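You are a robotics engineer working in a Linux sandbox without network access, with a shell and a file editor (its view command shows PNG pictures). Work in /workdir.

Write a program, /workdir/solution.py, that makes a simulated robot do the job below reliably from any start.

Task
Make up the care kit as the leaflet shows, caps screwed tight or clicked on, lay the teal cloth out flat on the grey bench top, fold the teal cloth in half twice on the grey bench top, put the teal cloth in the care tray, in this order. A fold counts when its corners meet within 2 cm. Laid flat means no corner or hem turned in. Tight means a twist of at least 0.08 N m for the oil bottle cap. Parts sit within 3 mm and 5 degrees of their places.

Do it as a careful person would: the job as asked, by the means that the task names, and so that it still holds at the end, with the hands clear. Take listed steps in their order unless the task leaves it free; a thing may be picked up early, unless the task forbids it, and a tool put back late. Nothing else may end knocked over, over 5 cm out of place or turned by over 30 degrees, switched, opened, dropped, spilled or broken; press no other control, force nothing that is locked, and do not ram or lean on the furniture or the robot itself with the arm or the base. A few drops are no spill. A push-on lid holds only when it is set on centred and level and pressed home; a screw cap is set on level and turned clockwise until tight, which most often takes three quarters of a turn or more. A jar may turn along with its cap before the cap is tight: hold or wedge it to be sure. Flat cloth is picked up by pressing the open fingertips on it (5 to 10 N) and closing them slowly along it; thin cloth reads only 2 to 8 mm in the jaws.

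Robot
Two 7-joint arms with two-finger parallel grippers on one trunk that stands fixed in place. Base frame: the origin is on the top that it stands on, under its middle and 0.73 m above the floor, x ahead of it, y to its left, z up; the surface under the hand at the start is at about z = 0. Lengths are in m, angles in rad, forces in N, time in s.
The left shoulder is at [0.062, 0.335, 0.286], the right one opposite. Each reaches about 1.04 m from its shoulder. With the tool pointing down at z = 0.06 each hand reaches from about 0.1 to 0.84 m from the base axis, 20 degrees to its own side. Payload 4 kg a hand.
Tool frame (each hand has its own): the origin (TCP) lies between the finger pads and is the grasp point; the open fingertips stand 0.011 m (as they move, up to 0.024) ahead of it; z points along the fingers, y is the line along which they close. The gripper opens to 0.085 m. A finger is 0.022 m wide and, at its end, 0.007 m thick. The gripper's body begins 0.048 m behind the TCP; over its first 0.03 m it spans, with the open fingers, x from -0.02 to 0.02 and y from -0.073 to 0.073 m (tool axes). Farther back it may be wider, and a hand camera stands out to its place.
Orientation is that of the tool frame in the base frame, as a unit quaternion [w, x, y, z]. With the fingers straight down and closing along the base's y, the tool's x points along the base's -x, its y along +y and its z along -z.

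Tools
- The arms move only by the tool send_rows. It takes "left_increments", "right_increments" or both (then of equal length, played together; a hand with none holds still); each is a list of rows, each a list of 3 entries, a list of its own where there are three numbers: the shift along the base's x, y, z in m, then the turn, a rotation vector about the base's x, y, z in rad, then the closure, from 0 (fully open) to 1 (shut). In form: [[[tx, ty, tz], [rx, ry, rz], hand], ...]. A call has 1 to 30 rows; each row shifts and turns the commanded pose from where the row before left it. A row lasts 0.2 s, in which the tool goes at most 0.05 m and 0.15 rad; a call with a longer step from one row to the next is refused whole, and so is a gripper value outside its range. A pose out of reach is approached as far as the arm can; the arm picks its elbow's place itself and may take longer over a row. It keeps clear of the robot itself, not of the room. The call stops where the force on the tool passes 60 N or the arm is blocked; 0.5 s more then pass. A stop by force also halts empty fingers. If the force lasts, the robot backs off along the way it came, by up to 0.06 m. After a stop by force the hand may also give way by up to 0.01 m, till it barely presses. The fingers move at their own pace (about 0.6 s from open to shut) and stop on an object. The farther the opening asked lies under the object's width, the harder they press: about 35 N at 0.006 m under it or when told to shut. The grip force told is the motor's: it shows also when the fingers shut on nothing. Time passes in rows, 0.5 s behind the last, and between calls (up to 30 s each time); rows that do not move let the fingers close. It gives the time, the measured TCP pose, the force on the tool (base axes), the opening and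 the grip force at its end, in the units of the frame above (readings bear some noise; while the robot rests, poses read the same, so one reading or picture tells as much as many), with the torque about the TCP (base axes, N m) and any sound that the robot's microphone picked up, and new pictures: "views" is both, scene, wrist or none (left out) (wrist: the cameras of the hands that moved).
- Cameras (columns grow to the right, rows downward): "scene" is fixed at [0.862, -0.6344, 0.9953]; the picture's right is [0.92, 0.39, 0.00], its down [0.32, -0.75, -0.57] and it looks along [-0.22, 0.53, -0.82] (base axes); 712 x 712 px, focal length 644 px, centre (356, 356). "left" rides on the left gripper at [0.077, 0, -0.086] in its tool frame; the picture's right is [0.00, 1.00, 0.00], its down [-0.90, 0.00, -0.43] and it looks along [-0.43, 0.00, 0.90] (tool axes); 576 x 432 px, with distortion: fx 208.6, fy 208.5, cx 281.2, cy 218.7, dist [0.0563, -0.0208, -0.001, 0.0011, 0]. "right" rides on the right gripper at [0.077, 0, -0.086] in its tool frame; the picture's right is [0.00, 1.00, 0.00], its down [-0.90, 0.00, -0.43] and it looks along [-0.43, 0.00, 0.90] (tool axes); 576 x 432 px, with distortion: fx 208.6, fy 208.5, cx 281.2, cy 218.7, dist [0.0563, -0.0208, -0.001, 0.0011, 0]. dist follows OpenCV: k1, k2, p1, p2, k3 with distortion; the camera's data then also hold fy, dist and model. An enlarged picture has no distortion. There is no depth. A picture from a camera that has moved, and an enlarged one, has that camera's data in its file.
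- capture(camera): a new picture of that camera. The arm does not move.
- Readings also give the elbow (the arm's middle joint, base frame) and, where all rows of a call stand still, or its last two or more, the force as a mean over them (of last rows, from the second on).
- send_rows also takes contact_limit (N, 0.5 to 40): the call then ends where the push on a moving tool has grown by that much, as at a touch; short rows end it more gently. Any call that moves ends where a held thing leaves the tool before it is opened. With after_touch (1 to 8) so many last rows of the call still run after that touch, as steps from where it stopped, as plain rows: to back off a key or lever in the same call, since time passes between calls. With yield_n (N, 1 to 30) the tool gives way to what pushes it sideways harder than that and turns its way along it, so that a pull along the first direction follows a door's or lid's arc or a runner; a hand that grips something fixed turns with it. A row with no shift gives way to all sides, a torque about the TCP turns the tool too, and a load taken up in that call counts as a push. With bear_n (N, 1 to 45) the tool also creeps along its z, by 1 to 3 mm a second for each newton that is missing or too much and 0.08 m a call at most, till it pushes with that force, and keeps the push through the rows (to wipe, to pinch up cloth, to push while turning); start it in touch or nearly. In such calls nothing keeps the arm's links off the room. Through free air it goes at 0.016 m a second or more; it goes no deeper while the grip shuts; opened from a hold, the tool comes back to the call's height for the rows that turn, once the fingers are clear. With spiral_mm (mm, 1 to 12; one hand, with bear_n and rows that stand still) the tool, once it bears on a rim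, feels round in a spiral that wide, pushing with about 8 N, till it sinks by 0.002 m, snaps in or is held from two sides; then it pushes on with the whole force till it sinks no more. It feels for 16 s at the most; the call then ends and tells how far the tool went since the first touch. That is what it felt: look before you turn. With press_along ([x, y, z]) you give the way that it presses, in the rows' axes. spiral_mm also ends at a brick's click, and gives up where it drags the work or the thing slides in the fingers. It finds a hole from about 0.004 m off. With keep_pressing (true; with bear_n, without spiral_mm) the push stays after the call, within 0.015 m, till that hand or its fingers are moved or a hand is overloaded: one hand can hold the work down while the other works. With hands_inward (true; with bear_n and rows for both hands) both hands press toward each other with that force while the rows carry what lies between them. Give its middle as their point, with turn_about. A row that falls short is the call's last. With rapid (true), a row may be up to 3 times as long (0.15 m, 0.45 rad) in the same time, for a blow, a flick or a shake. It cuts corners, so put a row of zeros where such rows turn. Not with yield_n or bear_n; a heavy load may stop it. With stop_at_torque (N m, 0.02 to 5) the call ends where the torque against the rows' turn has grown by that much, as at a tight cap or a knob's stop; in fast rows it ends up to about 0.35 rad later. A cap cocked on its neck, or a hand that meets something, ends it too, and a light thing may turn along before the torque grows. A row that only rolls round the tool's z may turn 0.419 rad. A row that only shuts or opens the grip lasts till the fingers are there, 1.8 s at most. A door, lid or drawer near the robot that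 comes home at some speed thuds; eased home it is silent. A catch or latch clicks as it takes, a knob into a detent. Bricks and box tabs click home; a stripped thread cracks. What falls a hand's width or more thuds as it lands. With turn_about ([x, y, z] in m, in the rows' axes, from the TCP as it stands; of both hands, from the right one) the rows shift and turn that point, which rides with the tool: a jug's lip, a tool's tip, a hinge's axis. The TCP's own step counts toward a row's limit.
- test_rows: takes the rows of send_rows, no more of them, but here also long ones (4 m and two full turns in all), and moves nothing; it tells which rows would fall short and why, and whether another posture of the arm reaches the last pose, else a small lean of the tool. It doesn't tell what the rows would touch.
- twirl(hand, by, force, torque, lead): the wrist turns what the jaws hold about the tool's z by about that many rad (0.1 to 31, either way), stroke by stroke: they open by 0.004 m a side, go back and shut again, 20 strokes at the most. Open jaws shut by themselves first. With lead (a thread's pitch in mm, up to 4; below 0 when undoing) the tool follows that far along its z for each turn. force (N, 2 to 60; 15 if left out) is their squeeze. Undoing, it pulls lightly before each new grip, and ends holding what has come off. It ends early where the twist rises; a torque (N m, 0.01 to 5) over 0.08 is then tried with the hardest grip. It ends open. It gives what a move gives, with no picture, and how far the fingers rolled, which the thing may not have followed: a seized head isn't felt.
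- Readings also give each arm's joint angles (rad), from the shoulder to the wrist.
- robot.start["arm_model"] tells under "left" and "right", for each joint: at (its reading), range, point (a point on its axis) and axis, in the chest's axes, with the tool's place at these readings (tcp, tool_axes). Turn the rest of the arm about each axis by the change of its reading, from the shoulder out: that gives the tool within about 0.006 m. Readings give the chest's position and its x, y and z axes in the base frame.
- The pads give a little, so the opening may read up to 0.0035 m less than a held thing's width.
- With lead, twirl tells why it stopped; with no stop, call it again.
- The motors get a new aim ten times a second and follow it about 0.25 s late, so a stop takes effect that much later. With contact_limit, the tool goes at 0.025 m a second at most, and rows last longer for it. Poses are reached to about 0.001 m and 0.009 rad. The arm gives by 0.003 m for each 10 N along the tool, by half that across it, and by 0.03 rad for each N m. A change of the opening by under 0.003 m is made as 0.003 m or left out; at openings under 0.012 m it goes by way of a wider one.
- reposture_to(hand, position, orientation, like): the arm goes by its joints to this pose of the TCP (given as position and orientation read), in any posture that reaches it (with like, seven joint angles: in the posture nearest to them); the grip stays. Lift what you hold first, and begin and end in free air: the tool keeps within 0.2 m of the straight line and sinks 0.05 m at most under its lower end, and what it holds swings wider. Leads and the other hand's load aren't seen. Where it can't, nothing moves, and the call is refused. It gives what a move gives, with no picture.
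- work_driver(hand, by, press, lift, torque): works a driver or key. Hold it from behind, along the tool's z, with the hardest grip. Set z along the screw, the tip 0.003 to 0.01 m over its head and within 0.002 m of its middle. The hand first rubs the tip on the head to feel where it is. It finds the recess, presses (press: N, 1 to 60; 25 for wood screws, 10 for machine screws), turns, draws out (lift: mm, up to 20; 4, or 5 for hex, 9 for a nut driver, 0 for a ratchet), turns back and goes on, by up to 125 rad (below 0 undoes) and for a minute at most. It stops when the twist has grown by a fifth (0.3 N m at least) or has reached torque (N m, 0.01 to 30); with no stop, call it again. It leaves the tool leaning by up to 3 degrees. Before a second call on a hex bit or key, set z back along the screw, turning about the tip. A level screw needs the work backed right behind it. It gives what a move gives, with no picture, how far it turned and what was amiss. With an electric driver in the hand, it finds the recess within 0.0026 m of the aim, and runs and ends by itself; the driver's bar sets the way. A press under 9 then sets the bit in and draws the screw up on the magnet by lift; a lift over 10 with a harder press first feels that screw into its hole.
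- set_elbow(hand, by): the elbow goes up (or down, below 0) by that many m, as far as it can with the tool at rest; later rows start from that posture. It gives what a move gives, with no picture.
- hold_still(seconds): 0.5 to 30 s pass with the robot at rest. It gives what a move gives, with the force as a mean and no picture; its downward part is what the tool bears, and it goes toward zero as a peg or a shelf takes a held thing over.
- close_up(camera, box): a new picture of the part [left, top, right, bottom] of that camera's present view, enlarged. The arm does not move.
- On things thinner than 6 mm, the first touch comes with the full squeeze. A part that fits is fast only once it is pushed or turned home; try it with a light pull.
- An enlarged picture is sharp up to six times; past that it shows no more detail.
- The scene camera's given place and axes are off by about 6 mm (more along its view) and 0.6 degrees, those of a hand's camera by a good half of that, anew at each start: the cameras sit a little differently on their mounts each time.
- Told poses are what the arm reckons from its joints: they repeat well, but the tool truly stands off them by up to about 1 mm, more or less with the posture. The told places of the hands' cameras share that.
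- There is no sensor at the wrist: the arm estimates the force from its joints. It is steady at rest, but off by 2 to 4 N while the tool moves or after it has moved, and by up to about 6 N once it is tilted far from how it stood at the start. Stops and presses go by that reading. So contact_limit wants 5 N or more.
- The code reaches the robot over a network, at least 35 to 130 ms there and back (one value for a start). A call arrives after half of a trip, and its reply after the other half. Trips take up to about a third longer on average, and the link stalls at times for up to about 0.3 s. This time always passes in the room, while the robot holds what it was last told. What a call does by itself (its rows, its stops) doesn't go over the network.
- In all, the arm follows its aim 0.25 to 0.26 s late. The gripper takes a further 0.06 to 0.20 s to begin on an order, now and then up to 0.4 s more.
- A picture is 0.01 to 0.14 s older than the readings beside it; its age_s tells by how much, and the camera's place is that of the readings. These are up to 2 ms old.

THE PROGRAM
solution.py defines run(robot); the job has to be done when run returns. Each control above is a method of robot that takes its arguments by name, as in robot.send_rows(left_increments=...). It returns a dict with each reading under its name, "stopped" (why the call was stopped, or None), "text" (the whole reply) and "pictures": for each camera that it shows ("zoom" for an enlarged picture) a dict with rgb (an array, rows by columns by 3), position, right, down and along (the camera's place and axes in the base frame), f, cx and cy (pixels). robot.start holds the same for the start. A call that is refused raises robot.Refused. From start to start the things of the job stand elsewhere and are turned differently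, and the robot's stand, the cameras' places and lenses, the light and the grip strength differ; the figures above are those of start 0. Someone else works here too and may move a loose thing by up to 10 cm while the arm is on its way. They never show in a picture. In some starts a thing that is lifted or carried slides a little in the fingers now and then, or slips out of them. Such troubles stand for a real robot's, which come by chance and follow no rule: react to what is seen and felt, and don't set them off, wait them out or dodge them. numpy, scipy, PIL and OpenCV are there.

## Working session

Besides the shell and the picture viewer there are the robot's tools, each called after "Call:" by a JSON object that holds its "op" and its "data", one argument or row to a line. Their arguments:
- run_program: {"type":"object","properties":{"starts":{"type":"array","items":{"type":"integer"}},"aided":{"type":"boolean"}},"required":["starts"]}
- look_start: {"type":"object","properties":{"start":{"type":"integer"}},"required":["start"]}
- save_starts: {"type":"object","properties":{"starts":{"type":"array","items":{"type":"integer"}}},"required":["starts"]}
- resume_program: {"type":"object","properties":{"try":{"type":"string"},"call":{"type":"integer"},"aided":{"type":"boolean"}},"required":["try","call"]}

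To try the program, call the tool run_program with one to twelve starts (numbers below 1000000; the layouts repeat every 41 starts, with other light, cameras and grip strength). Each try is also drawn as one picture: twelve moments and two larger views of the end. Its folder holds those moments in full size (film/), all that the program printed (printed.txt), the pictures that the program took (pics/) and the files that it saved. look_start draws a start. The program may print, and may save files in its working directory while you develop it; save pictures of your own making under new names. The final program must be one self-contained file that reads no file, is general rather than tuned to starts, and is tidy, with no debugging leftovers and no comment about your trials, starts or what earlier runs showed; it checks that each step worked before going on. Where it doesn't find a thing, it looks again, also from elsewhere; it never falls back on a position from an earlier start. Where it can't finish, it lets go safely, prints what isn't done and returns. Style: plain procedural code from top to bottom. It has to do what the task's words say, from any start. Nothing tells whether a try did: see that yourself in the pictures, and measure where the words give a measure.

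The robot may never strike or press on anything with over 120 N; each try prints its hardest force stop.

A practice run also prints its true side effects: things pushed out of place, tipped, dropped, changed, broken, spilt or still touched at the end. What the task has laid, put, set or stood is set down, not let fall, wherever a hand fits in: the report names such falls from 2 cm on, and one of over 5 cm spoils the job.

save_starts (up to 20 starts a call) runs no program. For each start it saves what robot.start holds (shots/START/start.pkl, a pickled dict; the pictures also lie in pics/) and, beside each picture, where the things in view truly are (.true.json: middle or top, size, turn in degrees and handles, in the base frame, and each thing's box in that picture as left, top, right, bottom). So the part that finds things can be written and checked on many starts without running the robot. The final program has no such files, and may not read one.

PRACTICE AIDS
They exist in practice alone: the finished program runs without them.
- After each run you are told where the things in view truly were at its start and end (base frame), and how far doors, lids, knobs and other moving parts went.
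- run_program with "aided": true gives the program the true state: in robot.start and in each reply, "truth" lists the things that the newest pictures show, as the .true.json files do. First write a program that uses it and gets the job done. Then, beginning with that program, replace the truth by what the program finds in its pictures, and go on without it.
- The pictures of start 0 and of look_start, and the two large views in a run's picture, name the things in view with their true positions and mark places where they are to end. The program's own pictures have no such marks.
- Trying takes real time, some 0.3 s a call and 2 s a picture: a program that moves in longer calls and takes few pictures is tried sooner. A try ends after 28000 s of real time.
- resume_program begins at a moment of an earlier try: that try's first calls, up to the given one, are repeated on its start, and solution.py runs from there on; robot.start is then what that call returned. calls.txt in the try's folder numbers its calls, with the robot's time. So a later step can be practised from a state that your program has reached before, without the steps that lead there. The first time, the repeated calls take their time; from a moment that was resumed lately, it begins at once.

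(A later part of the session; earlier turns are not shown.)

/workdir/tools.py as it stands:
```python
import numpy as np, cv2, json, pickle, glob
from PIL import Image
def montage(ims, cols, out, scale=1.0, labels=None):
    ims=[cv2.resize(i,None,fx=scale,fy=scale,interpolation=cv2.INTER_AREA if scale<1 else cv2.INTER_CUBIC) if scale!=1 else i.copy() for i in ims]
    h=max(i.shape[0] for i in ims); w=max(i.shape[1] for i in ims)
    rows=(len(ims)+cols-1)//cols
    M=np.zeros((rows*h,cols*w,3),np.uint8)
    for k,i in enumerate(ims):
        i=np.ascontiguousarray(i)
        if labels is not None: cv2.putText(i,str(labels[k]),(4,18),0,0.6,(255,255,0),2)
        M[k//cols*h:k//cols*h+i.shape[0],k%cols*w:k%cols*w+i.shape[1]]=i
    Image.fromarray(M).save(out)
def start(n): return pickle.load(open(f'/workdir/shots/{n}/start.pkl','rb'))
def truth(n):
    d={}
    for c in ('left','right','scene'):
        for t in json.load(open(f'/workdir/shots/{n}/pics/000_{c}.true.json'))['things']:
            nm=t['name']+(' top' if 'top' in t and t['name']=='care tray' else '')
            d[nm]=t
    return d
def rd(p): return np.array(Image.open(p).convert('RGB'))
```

View /workdir/tmp/m.png

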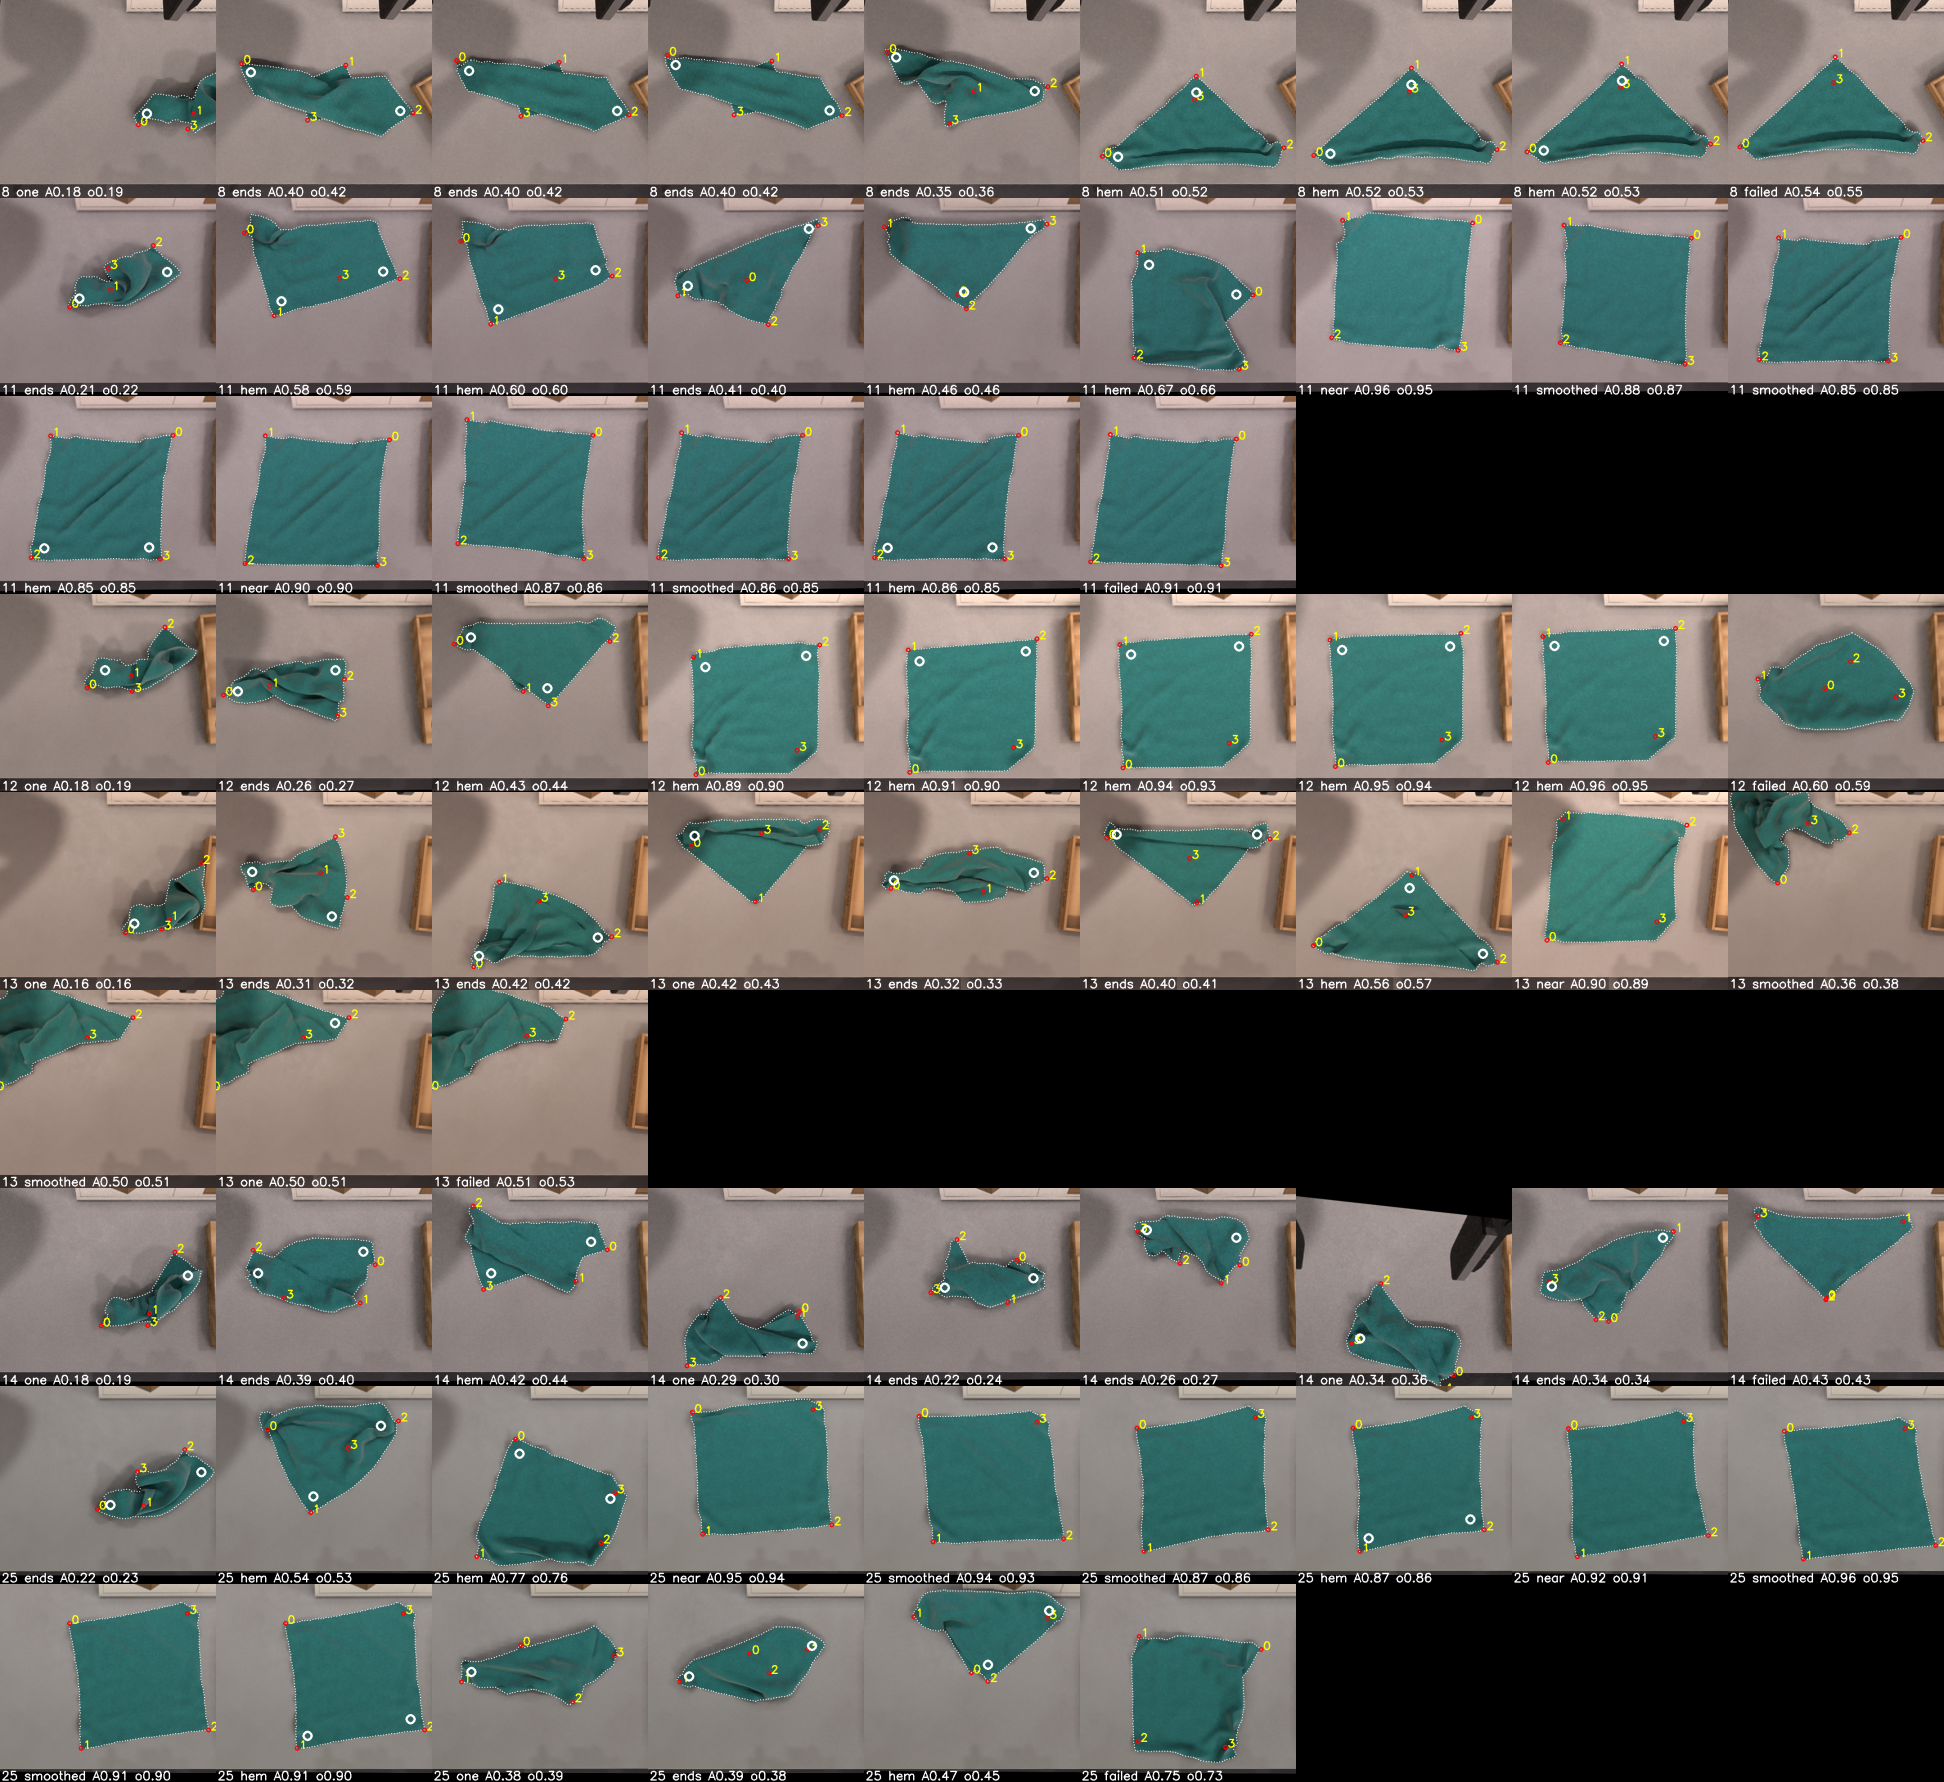

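```bash
cd /workdir && for s in 0 2 4 6 7 9 11 14 8 12 13 25; do echo "== $s"; grep -h "^GAPS\|^SPAN\|^NOSTROKE\|OFF\|stopped" runs/021_start$s/log.txt | cut -c1-110 | tr '\n' ';' | sed 's/GAPS/\nGAPS/g'; echo; done | cut -c1-260
```

```text
== 0

GAPS (0.0076 0.0014);SPAN 0.1819 0.33 0.3198 [0.1, -4.2, 0.2] [-1.3, 5.4, -0.2];
GAPS (0.0022 0.0011);  mv t=70.0 w=364 (l 21 [0.5097, 0.0809, 0.3041] e [-1.3, -39.9, 0.5] gap 0.0022 F [0.2, -2.0, -0.2] q7 -2.379;SPAN 0.2121 0.3 0.2129 [0.2, -2.0, -0.2] [-1.4, 3.8, -0.7];
GAPS (0.0022 0.0072);  mv t=105.6 w=553 (l 23 [0.5863, 0.0773, 0.306] e [-0.9, -43.4, 0.5] gap 0.0022 F [0.3, -1.5, -0.1] q7 -1.33 ;SPAN 0.2086 0.3 0.2047 [0.3, -1.5, -0.1] [-1.4, 2.5, -0.4];
GAPS (0.0022);
GAPS (0.0079 0.0072);SPAN 0.3081 0.33 0.3292 [0.4, -0.8, -0.9] [-1.0, 1.1, -0.7];
GAPS (0.0076 0.0065);  mv t=184.4 w=1045 (l 15 [0.6792, 0.1276, 0.0915] e [169.2, 3.0, -217.5] gap 0.0025 F [1.8, -0.4, -0.6] q7 0.;
GAPS (0.0014 0.0014);SPAN 0.2885 0.33 0.3208 [0.9, -1.8, 0.5] [-1.3, 2.8, -1.2];NOSTROKE 0;
GAPS (0.0007 0.0058);
== 2

GAPS (0.008 0.0076);  mv t=49.2 w=259 (l 35 [0.5843, 0.1126, 0.3038] e [-1.1, -12.6, 0.3] gap 0.0021 F [1.2, -1.4, -2.6] q7 -0.038;SPAN 0.1891 0.33 0.2772 [1.2, -1.4, -2.6] [-0.3, 2.3, 1.5];
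GAPS (0.0023 0.0021);  mv t=78.0 w=430 (l 27 [0.5072, 0.0744, 0.3021] e [-0.7, -45.7, 0.0] gap 0.0021 F [0.7, -1.7, -1.8] q7 -2.501;SPAN 0.1907 0.3 0.1991 [0.7, -1.7, -1.8] [2.1, 1.6, 0.3];
GAPS (0.0021 0.0);  mv t=155.0 w=705 (l 13 [0.7695, 0.1492, 0.0098] e [0.9, -1.7, -18.3] gap 0.0 F [0.8, 1.0, 0.1] q7 0.572 OFF);
GAPS (0.0021 0.0);  mv t=214.3 w=924 (l 13 [0.775, 0.1109, 0.0074] e [2.5, -5.6, -22.1] gap 0.0 F [0.0, 1.2, -0.3] q7 0.536 OFF);
GAPS (0.0021 0.0013);SPAN 0.2051 0.208 0.208 [0.6, 0.8, -1.0] [0.2, -0.6, 0.8];
GAPS (0.0 0.0021);
GAPS (0.0 0.0021);
GAPS (0.0 0.0021);
== 4

GAPS (0.0017 0.0029);  mv t=41.4 w=186 (l 36 [0.5093, 0.0921, 0.3054] e [0.9, -32.3, -0.1] gap 0.0017 F [0.5, -2.5, 0.2] q7 -0.354 ;SPAN 0.1881 0.33 0.2348 [0.5, -2.5, 0.2] [-0.4, 1.5, -2.2];
GAPS (0.0017 0.002);  mv t=70.6 w=381 (l 20 [0.5846, 0.0981, 0.3035] e [0.2, -22.3, -0.3] gap 0.0017 F [0.8, -1.6, -0.4] q7 -0.948;  mv t=72.5 w=393 (l 12 [0.5841, 0.1048, 0.3032] e [-0.5, -15.5, -0.3] gap 0.0017 F [-0.2, -1.2, 0.1] q7 -0.93;SPAN 0.2182 0.3 0.
GAPS (0.0052 0.002);  mv t=98.2 w=542 (l 14 [0.4265, 0.0668, 0.1002] e [-83.5, -8.8, -208.8] gap 0.0 F [0.1, 0.8, -0.4] q7 -0.258 ;
GAPS (0.0023);
GAPS (0.0012 0.002);SPAN 0.2888 0.33 0.3292 [-0.8, -0.6, -0.6] [-3.5, 0.4, -2.7];
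GAPS (0.002 0.0084);  mv t=193.0 w=1045 (l 21 [0.5846, 0.0832, 0.3043] e [-0.8, -36.0, -0.1] gap 0.002 F [-0.4, -1.5, -0.1] q7 -1.;SPAN 0.215 0.3 0.219 [-0.4, -1.5, -0.1] [-1.7, 2.6, -2.3];
GAPS (0.0 0.002);
GAPS (0.0 0.002);
== 6
NOSTROKE 0;
GAPS (0.0056);
GAPS (0.0065 0.0036);  mv t=64.3 w=341 (l 32 [0.5071, 0.0597, 0.3042] e [-0.5, -58.8, 0.1] gap 0.0036 F [-0.4, -4.4, -2.9] q7 -0.67;  mv t=65.7 w=350 (l 32 [0.5074, 0.0597, 0.3046] e [0.3, -59.8, 0.4] gap 0.0036 F [0.6, -3.8, -2.6] q7 -0.67 O;  mv t=66.9 w=358
GAPS (0.0076 0.0024);  mv t=104.0 w=570 (l 24 [0.5841, 0.0849, 0.3038] e [0.1, -38.6, 0.3] gap 0.0016 F [-0.6, -2.6, -0.3] q7 -0.52;SPAN 0.2335 0.33 0.2451 [-0.6, -2.6, -0.3] [1.0, 2.5, -0.2];
GAPS (0.0 0.0019);
GAPS (0.0 0.0016);
GAPS (0.0 0.0019);
GAPS (0.0065 0.0016);  mv t=193.3 w=939 (l 14 [0.6151, 0.0791, 0.0833] e [105.1, 15.6, -225.7] gap 0.0 F [0.2, 0.8, -3.0] q7 0.225 ;
GAPS (0.0043 0.0036);  mv t=229.9 w=1150 (l 14 [0.5833, 0.1088, 0.3046] e [-0.7, -15.1, -0.1] gap 0.0024 F [0.0, -0.9, -1.1] q7 -0.;SPAN 0.2733 0.33 0.2906 [0.0, -0.9, -1.1] [1.3, 3.8, -0.6];
== 7

GAPS (0.0019 0.0019);  mv t=42.1 w=189 (l 33 [0.5091, 0.1037, 0.3055] e [0.0, -26.0, -0.2] gap 0.0019 F [0.3, -2.5, 0.1] q7 -0.028 ;SPAN 0.1996 0.33 0.2574 [0.3, -2.5, 0.1] [1.9, 2.4, 0.6];
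GAPS (0.0 0.0019);
GAPS (0.0012 0.0019);
GAPS (0.0025 0.0019);SPAN 0.3 0.33 0.3203 [0.6, -3.5, 1.3] [-0.3, 2.9, 0.5];
GAPS (0.0015 0.0031);  mv t=164.9 w=844 (l 27 [0.5851, 0.0696, 0.3032] e [-0.4, -50.6, 0.2] gap 0.0015 F [0.9, -2.6, 0.8] q7 -1.398;SPAN 0.1893 0.3 0.1912 [0.9, -2.6, 0.8] [0.1, 1.8, 0.6];
GAPS (0.0 0.0019);
GAPS (0.0003 0.0019);
GAPS (0.0 0.0019);
== 9

GAPS (0.0019 0.0064);  mv t=46.8 w=235 (l 36 [0.5836, 0.0842, 0.3057] e [-0.6, -40.0, -0.4] gap 0.0019 F [1.0, 2.0, -0.1] q7 -0.14 ;  mv t=49.9 w=257 (l 26 [0.5842, 0.104, 0.3055] e [0.6, -31.9, -0.2] gap 0.0019 F [0.8, -0.5, 1.2] q7 -0.106 O;  mv t=51.3 w=265
GAPS (0.0061);
GAPS (0.008 0.0016);  mv t=108.9 w=598 (l 8 [0.5091, 0.1288, 0.3049] e [-0.3, -6.2, -1.4] gap 0.0024 F [-0.1, -1.0, 0.9] q7 -0.501;  mv t=110.6 w=610 (l 4 [0.5093, 0.1341, 0.3057] e [0.2, -1.5, 0.8] gap 0.0024 F [-0.1, -1.9, 0.0] q7 -0.489 );SPAN 0.2975 0.33 0
GAPS (0.0019 0.0013);  mv t=141.9 w=792 (l 27 [0.5851, 0.0927, 0.304] e [-0.3, -28.3, -0.3] gap 0.0019 F [1.7, -1.8, 0.2] q7 -1.225;SPAN 0.1928 0.3 0.235 [1.7, -1.8, 0.2] [1.4, 5.8, 4.3];
GAPS (0.0019 0.0019);
GAPS (0.0019 0.0024);
GAPS (0.0019 0.0048);
== 11

GAPS (0.0017 0.0025);  mv t=43.1 w=192 (l 35 [0.5856, 0.0944, 0.3062] e [1.1, -30.9, 0.9] gap 0.0011 F [0.6, -2.4, 1.1] q7 -0.136 O;SPAN 0.1893 0.33 0.2411 [0.6, -2.4, 1.1] [0.2, 2.0, 0.2];
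GAPS (0.0 0.0017);
GAPS (0.0056 0.002);  mv t=91.4 w=428 (l 12 [0.49, 0.0882, 0.0939] e [-20.0, 9.5, -215.1] gap 0.0 F [-0.2, -1.3, 0.6] q7 -0.22 OFF;
GAPS (0.002 0.0025);  mv t=127.1 w=603 (l 12 [0.5853, 0.1261, 0.3061] e [0.3, -8.7, -1.2] gap 0.002 F [-0.6, -3.0, 1.0] q7 -0.597 ;  mv t=128.8 w=613 (l 5 [0.5856, 0.1317, 0.3066] e [0.3, -3.1, 0.5] gap 0.002 F [-1.0, -3.2, 1.8] q7 -0.586 ) ;SPAN 0.2827 0.33 0
GAPS (0.0028 0.0017);  mv t=156.8 w=772 (l 27 [0.5071, 0.075, 0.3056] e [-0.4, -45.5, 0.4] gap 0.0028 F [0.9, -4.2, 2.4] q7 -0.096 ;SPAN 0.1898 0.3 0.2005 [0.9, -4.2, 2.4] [-1.8, 1.1, 0.6];NOSTROKE 1;
GAPS (0.002 0.0025);  mv t=182.1 w=903 (l 27 [0.5845, 0.0715, 0.3058] e [-0.2, -48.3, 0.2] gap 0.002 F [0.2, -2.8, 0.5] q7 -0.77 O;SPAN 0.1904 0.3 0.1951 [0.2, -2.8, 0.5] [-0.4, 1.7, 1.5];
GAPS (0.002 0.0);NOSTROKE 1;
GAPS (0.002 0.0);
== 14
NOSTROKE 0;
GAPS (0.0028);
GAPS (0.0016 0.0072);  mv t=66.2 w=348 (l 26 [0.5843, 0.0923, 0.3043] e [-0.3, -42.0, -0.7] gap 0.0016 F [0.2, -3.6, 0.7] q7 -0.852;  mv t=68.0 w=363 (l 22 [0.5841, 0.0958, 0.3047] e [-0.2, -38.8, 0.4] gap 0.0016 F [-0.8, -3.9, 0.1] q7 -0.84 ;SPAN 0.2241 0.33 
GAPS (0.0016 0.002);  mv t=95.2 w=535 (l 20 [0.5077, 0.0971, 0.3042] e [0.1, -22.9, -0.5] gap 0.0016 F [-0.5, -2.6, -1.3] q7 0.286;SPAN 0.2176 0.3 0.2466 [-0.5, -2.6, -1.3] [0.5, 2.0, 0.9];
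GAPS (0.0084);
GAPS (0.0076 0.008);  mv t=151.2 w=891 (l 36 [0.5829, 0.0726, 0.3047] e [-1.1, -51.3, -0.1] gap 0.0024 F [-0.5, -3.7, -0.7] q7 -0.;SPAN 0.1836 0.33 0.196 [-0.5, -3.7, -0.7] [0.6, 2.5, -1.0];
GAPS (0.004 0.0068);  mv t=176.9 w=1070 (l 35 [0.5081, 0.0667, 0.3067] e [-0.9, -58.6, 2.4] gap 0.0032 F [-0.5, -4.8, -1.4] q7 -0.;SPAN 0.185 0.33 0.1849 [-0.5, -4.8, -1.4] [-0.3, 4.3, -0.4];NOSTROKE 0;
GAPS (0.0076);
GAPS (0.0024 0.0076);  mv t=244.8 w=1478 (l 19 [0.5849, 0.1173, 0.3055] e [-0.2, -17.4, 0.1] gap 0.0024 F [2.5, -2.9, -0.4] q7 -0.3;SPAN 0.2543 0.33 0.2864 [2.5, -2.9, -0.4] [0.9, 1.4, 0.8];
== 8
NOSTROKE 0;
GAPS (0.0016);
GAPS (0.0 0.0019);
GAPS (0.0 0.0061);
GAPS (0.0016 0.0067);  mv t=106.7 w=493 (l 12 [0.5705, 0.0204, 0.0921] e [60.5, -12.4, -216.9] gap 0.0016 F [-2.0, -1.8, 0.1] q7 -0;
GAPS (0.0024 0.0016);SPAN 0.3021 0.33 0.33 [-2.5, -1.3, 1.4] [3.0, 1.0, -0.9];
GAPS (0.0019 0.0);
GAPS (0.0019 0.0);
GAPS (0.0019 0.0);
== 12
NOSTROKE 0;
GAPS (0.0035);
GAPS (0.002 0.0033);  mv t=68.7 w=381 (l 31 [0.5838, 0.0558, 0.3058] e [-0.1, -44.7, -0.2] gap 0.0015 F [-1.2, 2.0, 1.7] q7 -0.744;  mv t=70.9 w=398 (l 24 [0.5841, 0.0681, 0.3063] e [0.3, -34.2, 0.5] gap 0.0015 F [0.1, 1.7, 0.3] q7 -0.723 OF;  mv t=72.7 w=410 
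GAPS (0.002 0.002);  mv t=99.7 w=553 (l 27 [0.5103, 0.0374, 0.3048] e [0.0, -49.4, -0.8] gap 0.002 F [-1.2, 1.5, 1.4] q7 -2.389 O;  mv t=101.0 w=561 (l 25 [0.5096, 0.0393, 0.3053] e [-0.7, -47.8, 0.5] gap 0.002 F [-0.3, -2.4, 0.5] q7 -2.386;SPAN 0.1889 0.3 0.1
GAPS (0.0 0.002);
GAPS (0.0 0.002);
GAPS (0.0 0.002);
GAPS (0.0 0.002);
GAPS (0.002 0.002);
== 13
NOSTROKE 0;
GAPS (0.0076);
GAPS (0.0019 0.0096);  mv t=67.1 w=341 (l 36 [0.5071, 0.0084, 0.3024] e [-1.1, -47.7, -0.1] gap 0.0016 F [-1.1, 0.4, 1.0] q7 -0.169;  mv t=68.9 w=353 (l 30 [0.5078, 0.015, 0.3016] e [0.7, -52.7, -0.8] gap 0.0019 F [-0.2, -1.2, 0.5] q7 -0.159 ;  mv t=70.5 w=362
GAPS (0.0029 0.0043);  mv t=101.7 w=553 (l 19 [0.5831, 0.0419, 0.3046] e [-0.4, -27.5, 0.6] gap 0.0024 F [-0.4, -1.3, 0.9] q7 2.522;SPAN 0.2523 0.33 0.2669 [-0.4, -1.3, 0.9] [0.2, 2.7, 0.6];
GAPS (0.0084);
GAPS (0.0065 0.0076);SPAN 0.2964 0.33 0.32 [-1.2, -1.4, 0.6] [1.0, 2.3, 1.1];
GAPS (0.0089 0.0024);  mv t=191.8 w=1101 (l 8 [0.5082, 0.0672, 0.306] e [-0.1, -1.6, 0.2] gap 0.0029 F [0.5, -0.8, -0.5] q7 -0.286 ;SPAN 0.2968 0.33 0.3269 [0.5, -0.8, -0.5] [1.0, 1.9, -1.5];
GAPS (0.0072 0.0019);  mv t=220.4 w=1284 (l 23 [0.5837, 0.0127, 0.304] e [0.1, -42.4, -0.3] gap 0.004 F [-1.3, -2.2, 0.8] q7 -0.689;  mv t=221.7 w=1294 (l 22 [0.583, 0.0123, 0.3046] e [-0.7, -43.2, 0.6] gap 0.0029 F [-1.7, -2.4, 1.6] q7 -0.68;  mv t=223.1 w=13
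GAPS (0.0016);
== 25

GAPS (0.0024 0.0077);  mv t=51.0 w=189 (l 32 [0.5844, 0.076, 0.3051] e [0.5, -56.2, -0.1] gap 0.0024 F [1.0, -1.1, 1.1] q7 2.66 OFF;  mv t=54.7 w=214 (l 30 [0.584, 0.1004, 0.3055] e [-0.4, -35.4, 0.4] gap 0.0024 F [-0.2, -4.3, -0.2] q7 2.695 ;SPAN 0.1997 0.33 
GAPS (0.0029 0.002);  mv t=99.5 w=479 (l 25 [0.5096, 0.0852, 0.3061] e [-0.2, -34.7, -0.4] gap 0.0029 F [1.5, -1.4, 1.0] q7 0.225 ;  mv t=100.8 w=487 (l 17 [0.5095, 0.0876, 0.3066] e [-0.1, -31.4, 0.5] gap 0.0029 F [2.8, -2.9, -1.3] q7 0.23 ;SPAN 0.202 0.3 0.2
GAPS (0.002 0.0015);SPAN 0.1958 0.208 0.2092 [0.3, -0.4, 2.3] [0.3, -1.1, 0.8];
GAPS (0.0 0.002);
GAPS (0.0009 0.0015);  mv t=234.7 w=1110 (l 2 [0.5075, 0.0735, 0.3026] e [-0.1, -0.1, -0.4] gap 0.0009 F [-0.1, -2.2, 0.7] q7 -2.45;SPAN 0.2027 0.208 0.2076 [-0.1, -2.2, 0.7] [1.6, -1.5, 1.4];  mv t=235.8 w=1119 (l 10 [0.4322, 0.0738, 0.307] e [62.2, -0.0, -2.
GAPS (0.002);
GAPS (0.0029 0.0024);  mv t=294.6 w=1416 (l 16 [0.5843, 0.1112, 0.3048] e [0.4, -23.7, 0.1] gap 0.0029 F [1.3, -1.2, 0.0] q7 2.587 ;  mv t=295.9 w=1422 (l 12 [0.5838, 0.1132, 0.3048] e [-0.5, -21.5, 0.0] gap 0.0029 F [1.0, -2.5, 2.7] q7 2.59 ;  mv t=297.2 w=14
GAPS (0.0084 0.0015);  mv t=333.4 w=1642 (l 32 [0.5062, 0.0572, 0.306] e [-0.9, -58.4, 0.5] gap 0.0024 F [1.6, -2.4, 2.1] q7 0.079 ;  mv t=334.6 w=1651 (l 32 [0.5063, 0.0577, 0.306] e [0.1, -58.2, 0.0] gap 0.0024 F [3.1, -4.5, 0.1] q7 0.08 OF;SPAN 0.1664 0.3 0
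```

```bash
cd /workdir && grep -n "" runs/021_start7/log.txt | sed -n '95,135p' | cut -c1-330
```

```text
95:  mv t=191.1 w=969 (l 9 [0.6289, 0.0784, 0.0254] e [1.7, -1.9, 0.2] gap 0.0 F [0.6, -2.4, 7.6] q7 -2.442 ) (r 9 [0.6188, -0.1482, 0.0254] e [1.7, 0.2, 0.2] gap 0.0019 F [0.3, 1.4, 6.8] q7 -2.316 )
96:GAPS (0.0 0.0019)
97:  mv t=192.9 w=983 (l 6 [0.6445, 0.0944, 0.0236] e [-1.2, 0.2, -1.8] gap 0.0403 F [-1.1, -3.5, 4.5] q7 -2.417 ) (r 6 [0.6338, -0.1644, 0.0235] e [-1.3, 0.0, -1.9] gap 0.04 F [-0.6, 3.2, 5.1] q7 -2.293 )
98:  mv t=195.4 w=990 (l 5 [0.6441, 0.1465, 0.2118] e [-0.4, 2.1, -1.8] gap 0.04 F [0.4, -0.2, 0.8] q7 -2.4 ) (r 5 [0.6335, -0.2161, 0.2122] e [-0.3, -1.7, -1.3] gap 0.04 F [0.9, 0.1, -0.4] q7 -2.293 )
99:  mv t=199.9 w=998 (l 18 [0.5221, -0.0305, 0.3445] e [1.1, -0.5, 0.5] gap 0.0853 F [0.8, -0.2, 0.6] q7 -0.653 ) (r 18 [0.419, -0.4506, 0.2802] e [-1.0, -0.6, 0.2] gap 0.0853 F [-0.4, -0.5, 1.6] q7 0.377 )
100:  snap 17 left
101:FLAT 0.034 0.8739 [0.2824, 0.2562, 0.301, 0.2684] [0.0283, 0.0246, 0.0116, 0.001] 0.0202
102:STROKE 0.0359 [88.0, 2.0, -224.0, 43.0] 0.2393 [1.0, 0.0, 0.0]
103:TRUTH 7 hem A0.87 0.86 0.019 pairs [205.0, 217.0, 246.0, 295.0, 336.0, 339.0] ((0.669 0.115 0.001) (0.661 -0.18 0.001) (0.448 -0.138 0.001) (0.428 0.066 0.006))
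104:  mv t=205.2 w=1011 (l 22 [0.6448, 0.0864, 0.0256] e [1.9, -0.3, 0.4] gap 0.0397 F [-0.1, -0.2, 1.0] q7 0.314 ) (r 22 [0.6345, -0.1528, 0.0256] e [0.2, -0.4, 0.4] gap 0.0409 F [0.0, -0.2, 1.0] q7 -2.353 )
105:  mv t=208.8 w=1033 (l 9 [0.6455, 0.0839, 0.0251] e [2.6, -2.8, -0.1] gap 0.0003 F [-0.5, -3.0, 6.5] q7 0.314 ) (r 9 [0.6352, -0.1512, 0.0253] e [0.9, 1.2, 0.1] gap 0.0019 F [-0.7, 0.9, 8.0] q7 -2.354 )
106:GAPS (0.0003 0.0019)
107:  mv t=210.5 w=1045 (l 6 [0.6598, 0.1014, 0.0238] e [-1.7, 1.0, -1.3] gap 0.04 F [0.0, -2.4, 3.7] q7 0.356 ) (r 6 [0.6496, -0.1692, 0.0235] e [-1.4, -1.2, -1.8] gap 0.0403 F [0.0, 2.8, 3.3] q7 -2.327 )
108:  mv t=212.1 w=1050 (l 5 [0.6601, 0.1536, 0.2118] e [0.3, 2.2, -2.0] gap 0.04 F [0.7, -0.9, 0.4] q7 0.443 ) (r 5 [0.6492, -0.2201, 0.2132] e [-0.4, -0.9, -0.3] gap 0.0403 F [0.3, 0.2, 1.8] q7 -2.323 )
109:  mv t=217.0 w=1060 (l 18 [0.5216, -0.0293, 0.3451] e [0.6, 0.7, 1.1] gap 0.0853 F [1.3, -0.5, 0.5] q7 -0.651 ) (r 18 [0.4189, -0.4499, 0.2785] e [-1.1, 0.1, -1.5] gap 0.0853 F [0.8, 1.1, 0.1] q7 0.374 )
110:  snap 18 left
111:FLAT 0.034 0.8639 [0.2836, 0.2487, 0.2983, 0.2694] [0.0277, 0.0247, 0.0105, 0.0009] 0.0194
112:STROKE 0.0421 [88.0, 2.0, -223.0, 48.0] 0.2389 [1.0, 0.0, 0.0]
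113:TRUTH 7 hem A0.86 0.85 0.018 pairs [205.0, 215.0, 249.0, 291.0, 336.0, 337.0] ((0.681 0.122 0.002) (0.673 -0.169 0.001) (0.461 -0.132 0.001) (0.437 0.071 0.008))
114:  mv t=222.2 w=1077 (l 21 [0.6555, 0.0949, 0.0255] e [0.4, -0.3, 0.3] gap 0.0409 F [1.1, 0.0, 1.1] q7 0.311 ) (r 21 [0.6452, -0.1428, 0.0237] e [0.2, 0.8, -1.5] gap 0.04 F [1.0, 1.1, 1.6] q7 -2.321 )
115:  mv t=225.8 w=1102 (l 9 [0.6573, 0.0943, 0.0252] e [2.2, -0.9, 0.0] gap 0.0 F [0.0, 0.2, 6.8] q7 0.309 ) (r 9 [0.6463, -0.1421, 0.0252] e [1.3, 1.5, 0.0] gap 0.0019 F [1.3, 1.3, 7.0] q7 -2.313 )
116:GAPS (0.0 0.0019)
117:  mv t=227.5 w=1116 (l 6 [0.6709, 0.1103, 0.0234] e [-2.0, -0.9, -1.8] gap 0.04 F [-0.8, -2.9, 3.2] q7 0.342 ) (r 6 [0.6621, -0.1571, 0.0237] e [-1.3, 0.4, -1.5] gap 0.04 F [0.3, 2.2, 2.7] q7 -2.302 )
118:  mv t=229.8 w=1124 (l 5 [0.6708, 0.1614, 0.2115] e [-0.1, 1.1, -1.9] gap 0.0397 F [1.1, -0.5, 0.0] q7 0.428 ) (r 5 [0.662, -0.2086, 0.2126] e [-0.1, -1.5, -1.1] gap 0.04 F [0.2, 1.1, 1.0] q7 -2.292 )
119:FAILED the cloth would not lie flat
120:  mv t=234.2 w=1135 (l 17 [0.5205, -0.0309, 0.3451] e [-0.5, -0.9, 1.1] gap 0.0853 F [0.3, 0.2, 0.3] q7 -0.656 ) (r 17 [0.4203, -0.4519, 0.2789] e [0.3, -1.9, -1.1] gap 0.0853 F [-0.3, 0.1, 1.7] q7 0.372 )
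121:  snap 19 left
122:TRUTH 7 failed A0.87 0.87 0.017 pairs [210.0, 219.0, 248.0, 293.0, 333.0, 347.0] ((0.685 0.118 0.001) (0.689 -0.175 0.001) (0.473 -0.139 0.001) (0.442 0.069 0.01))
```

```bash
cd /workdir && grep -n "snap\|SIDES\|TRUTH\|GAPS" runs/021_start9/log.txt | tail -26 | cut -c1-250; grep "snap" runs/021_start2/log.txt | tr '\n' ' '; python3 - <<'E'
from tools import *
import glob
fs=sorted(glob.glob('runs/021_start9/v*.png'))
print(fs[-12:])
ims=[rd(f) for f in fs[-9:]]
ims=[np.clip(i*1.5,0,255).astype(np.uint8) for i in ims]
montage(ims,3,'tmp/m.png',1.0)
E
```

```text
72:GAPS (0.0019 0.0013)
77:  snap 14 scene
82:  snap 15 left
84:TRUTH 9 near A0.97 0.95 0.015 pairs [274.0, 281.0, 283.0, 285.0, 393.0, 401.0] ((0.392 -0.157 0.015) (0.673 -0.158 0.005) (0.665 0.125 0.001) (0.38 0.116 0.003))
90:  snap 16 left
91:TRUTH 9 smoothed A0.93 0.93 0.013 pairs [279.0, 284.0, 286.0, 286.0, 389.0, 413.0] ((0.388 -0.174 0.013) (0.673 -0.157 0.005) (0.669 0.129 0.001) (0.386 0.105 0.003))
97:  snap 17 left
98:TRUTH 9 smoothed A1.00 0.99 0.012 pairs [289.0, 291.0, 292.0, 293.0, 412.0, 413.0] ((0.391 -0.178 0.01) (0.684 -0.167 0.005) (0.67 0.125 0.001) (0.379 0.111 0.003))
101:TRUTH 9 fold A1.00 0.99 0.012 pairs [289.0, 291.0, 292.0, 293.0, 412.0, 413.0] ((0.391 -0.178 0.01) (0.684 -0.167 0.005) (0.67 0.125 0.001) (0.379 0.111 0.003))
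104:GAPS (0.0019 0.0019)
107:  snap 18 scene
112:  snap 19 left
113:SIDES [[0.4084, 0.091, 0.0], [0.3966, -0.0578, 0.0], [0.6876, -0.0864, 0.0], [0.7038, 0.059, 0.0]] 0.0044 [0.1493, 0.2924, 0.1462, 0.2971]
114:  snap 20 left
116:TRUTH 9 fold A0.51 0.51 0.011 pairs [1.0, 5.0, 291.0, 292.0, 296.0, 296.0] ((0.408 0.086 0.005) (0.703 0.057 0.001) (0.703 0.058 0.001) (0.413 0.086 0.007))
119:GAPS (0.0019 0.0024)
122:  snap 21 scene
127:  snap 22 left
128:SIDES [[0.6195, 0.0748, 0.0], [0.4652, 0.0726, 0.0], [0.4693, -0.0846, 0.0], [0.6195, -0.072, 0.0]] 0.0128 [0.1543, 0.1573, 0.1507, 0.1468]
129:  snap 23 left
131:TRUTH 9 stow 0.014 A0.27 0.28 0.025 pairs [18.0, 19.0, 35.0, 51.0, 52.0, 65.0] ((0.459 0.017 0.001) (0.457 0.035 0.003) (0.491 0.074 0.003) (0.474 0.066 0.004))
134:GAPS (0.0019 0.0048)
137:  snap 24 scene
142:  snap 25 left
143:TRUTH 9 end A0.24 0.24 0.04 pairs [30.0, 57.0, 71.0, 78.0, 80.0, 103.0] ((0.528 0.267 0.007) (0.555 0.281 0.007) (0.585 0.353 0.007) (0.528 0.347 0.008))
144:  snap 26 left
  snap 1 left   snap 2 left   snap 3 left   snap 4 left   snap 5 left   snap 6 left   snap 7 left   snap 8 left   snap 9 scene   snap 10 left   snap 11 scene   snap 12 left   snap 13 left   snap 14 left   snap 15 left   snap 16 left   snap 17 left   snap 18 left   snap 19 left   snap 20 left   snap 21 left   snap 22 left   snap 23 left   snap 24 left   snap 25 left   snap 26 left   snap 27 left   snap 28 left   snap 29 scene   snap 30 left   snap 31 left   snap 32 left   snap 33 left ['runs/021_start9/v015.png', 'runs/021_start9/v016.png', 'runs/021_start9/v017.png', 'runs/021_start9/v018.png', 'runs/021_start9/v019.png', 'runs/021_start9/v020.png', 'runs/021_start9/v021.png', 'runs/021_start9/v022.png', 'runs/021_start9/v023.png', 'runs/021_start9/v024.png', 'runs/021_start9/v025.png',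 'runs/021_start9/v026.png']
```

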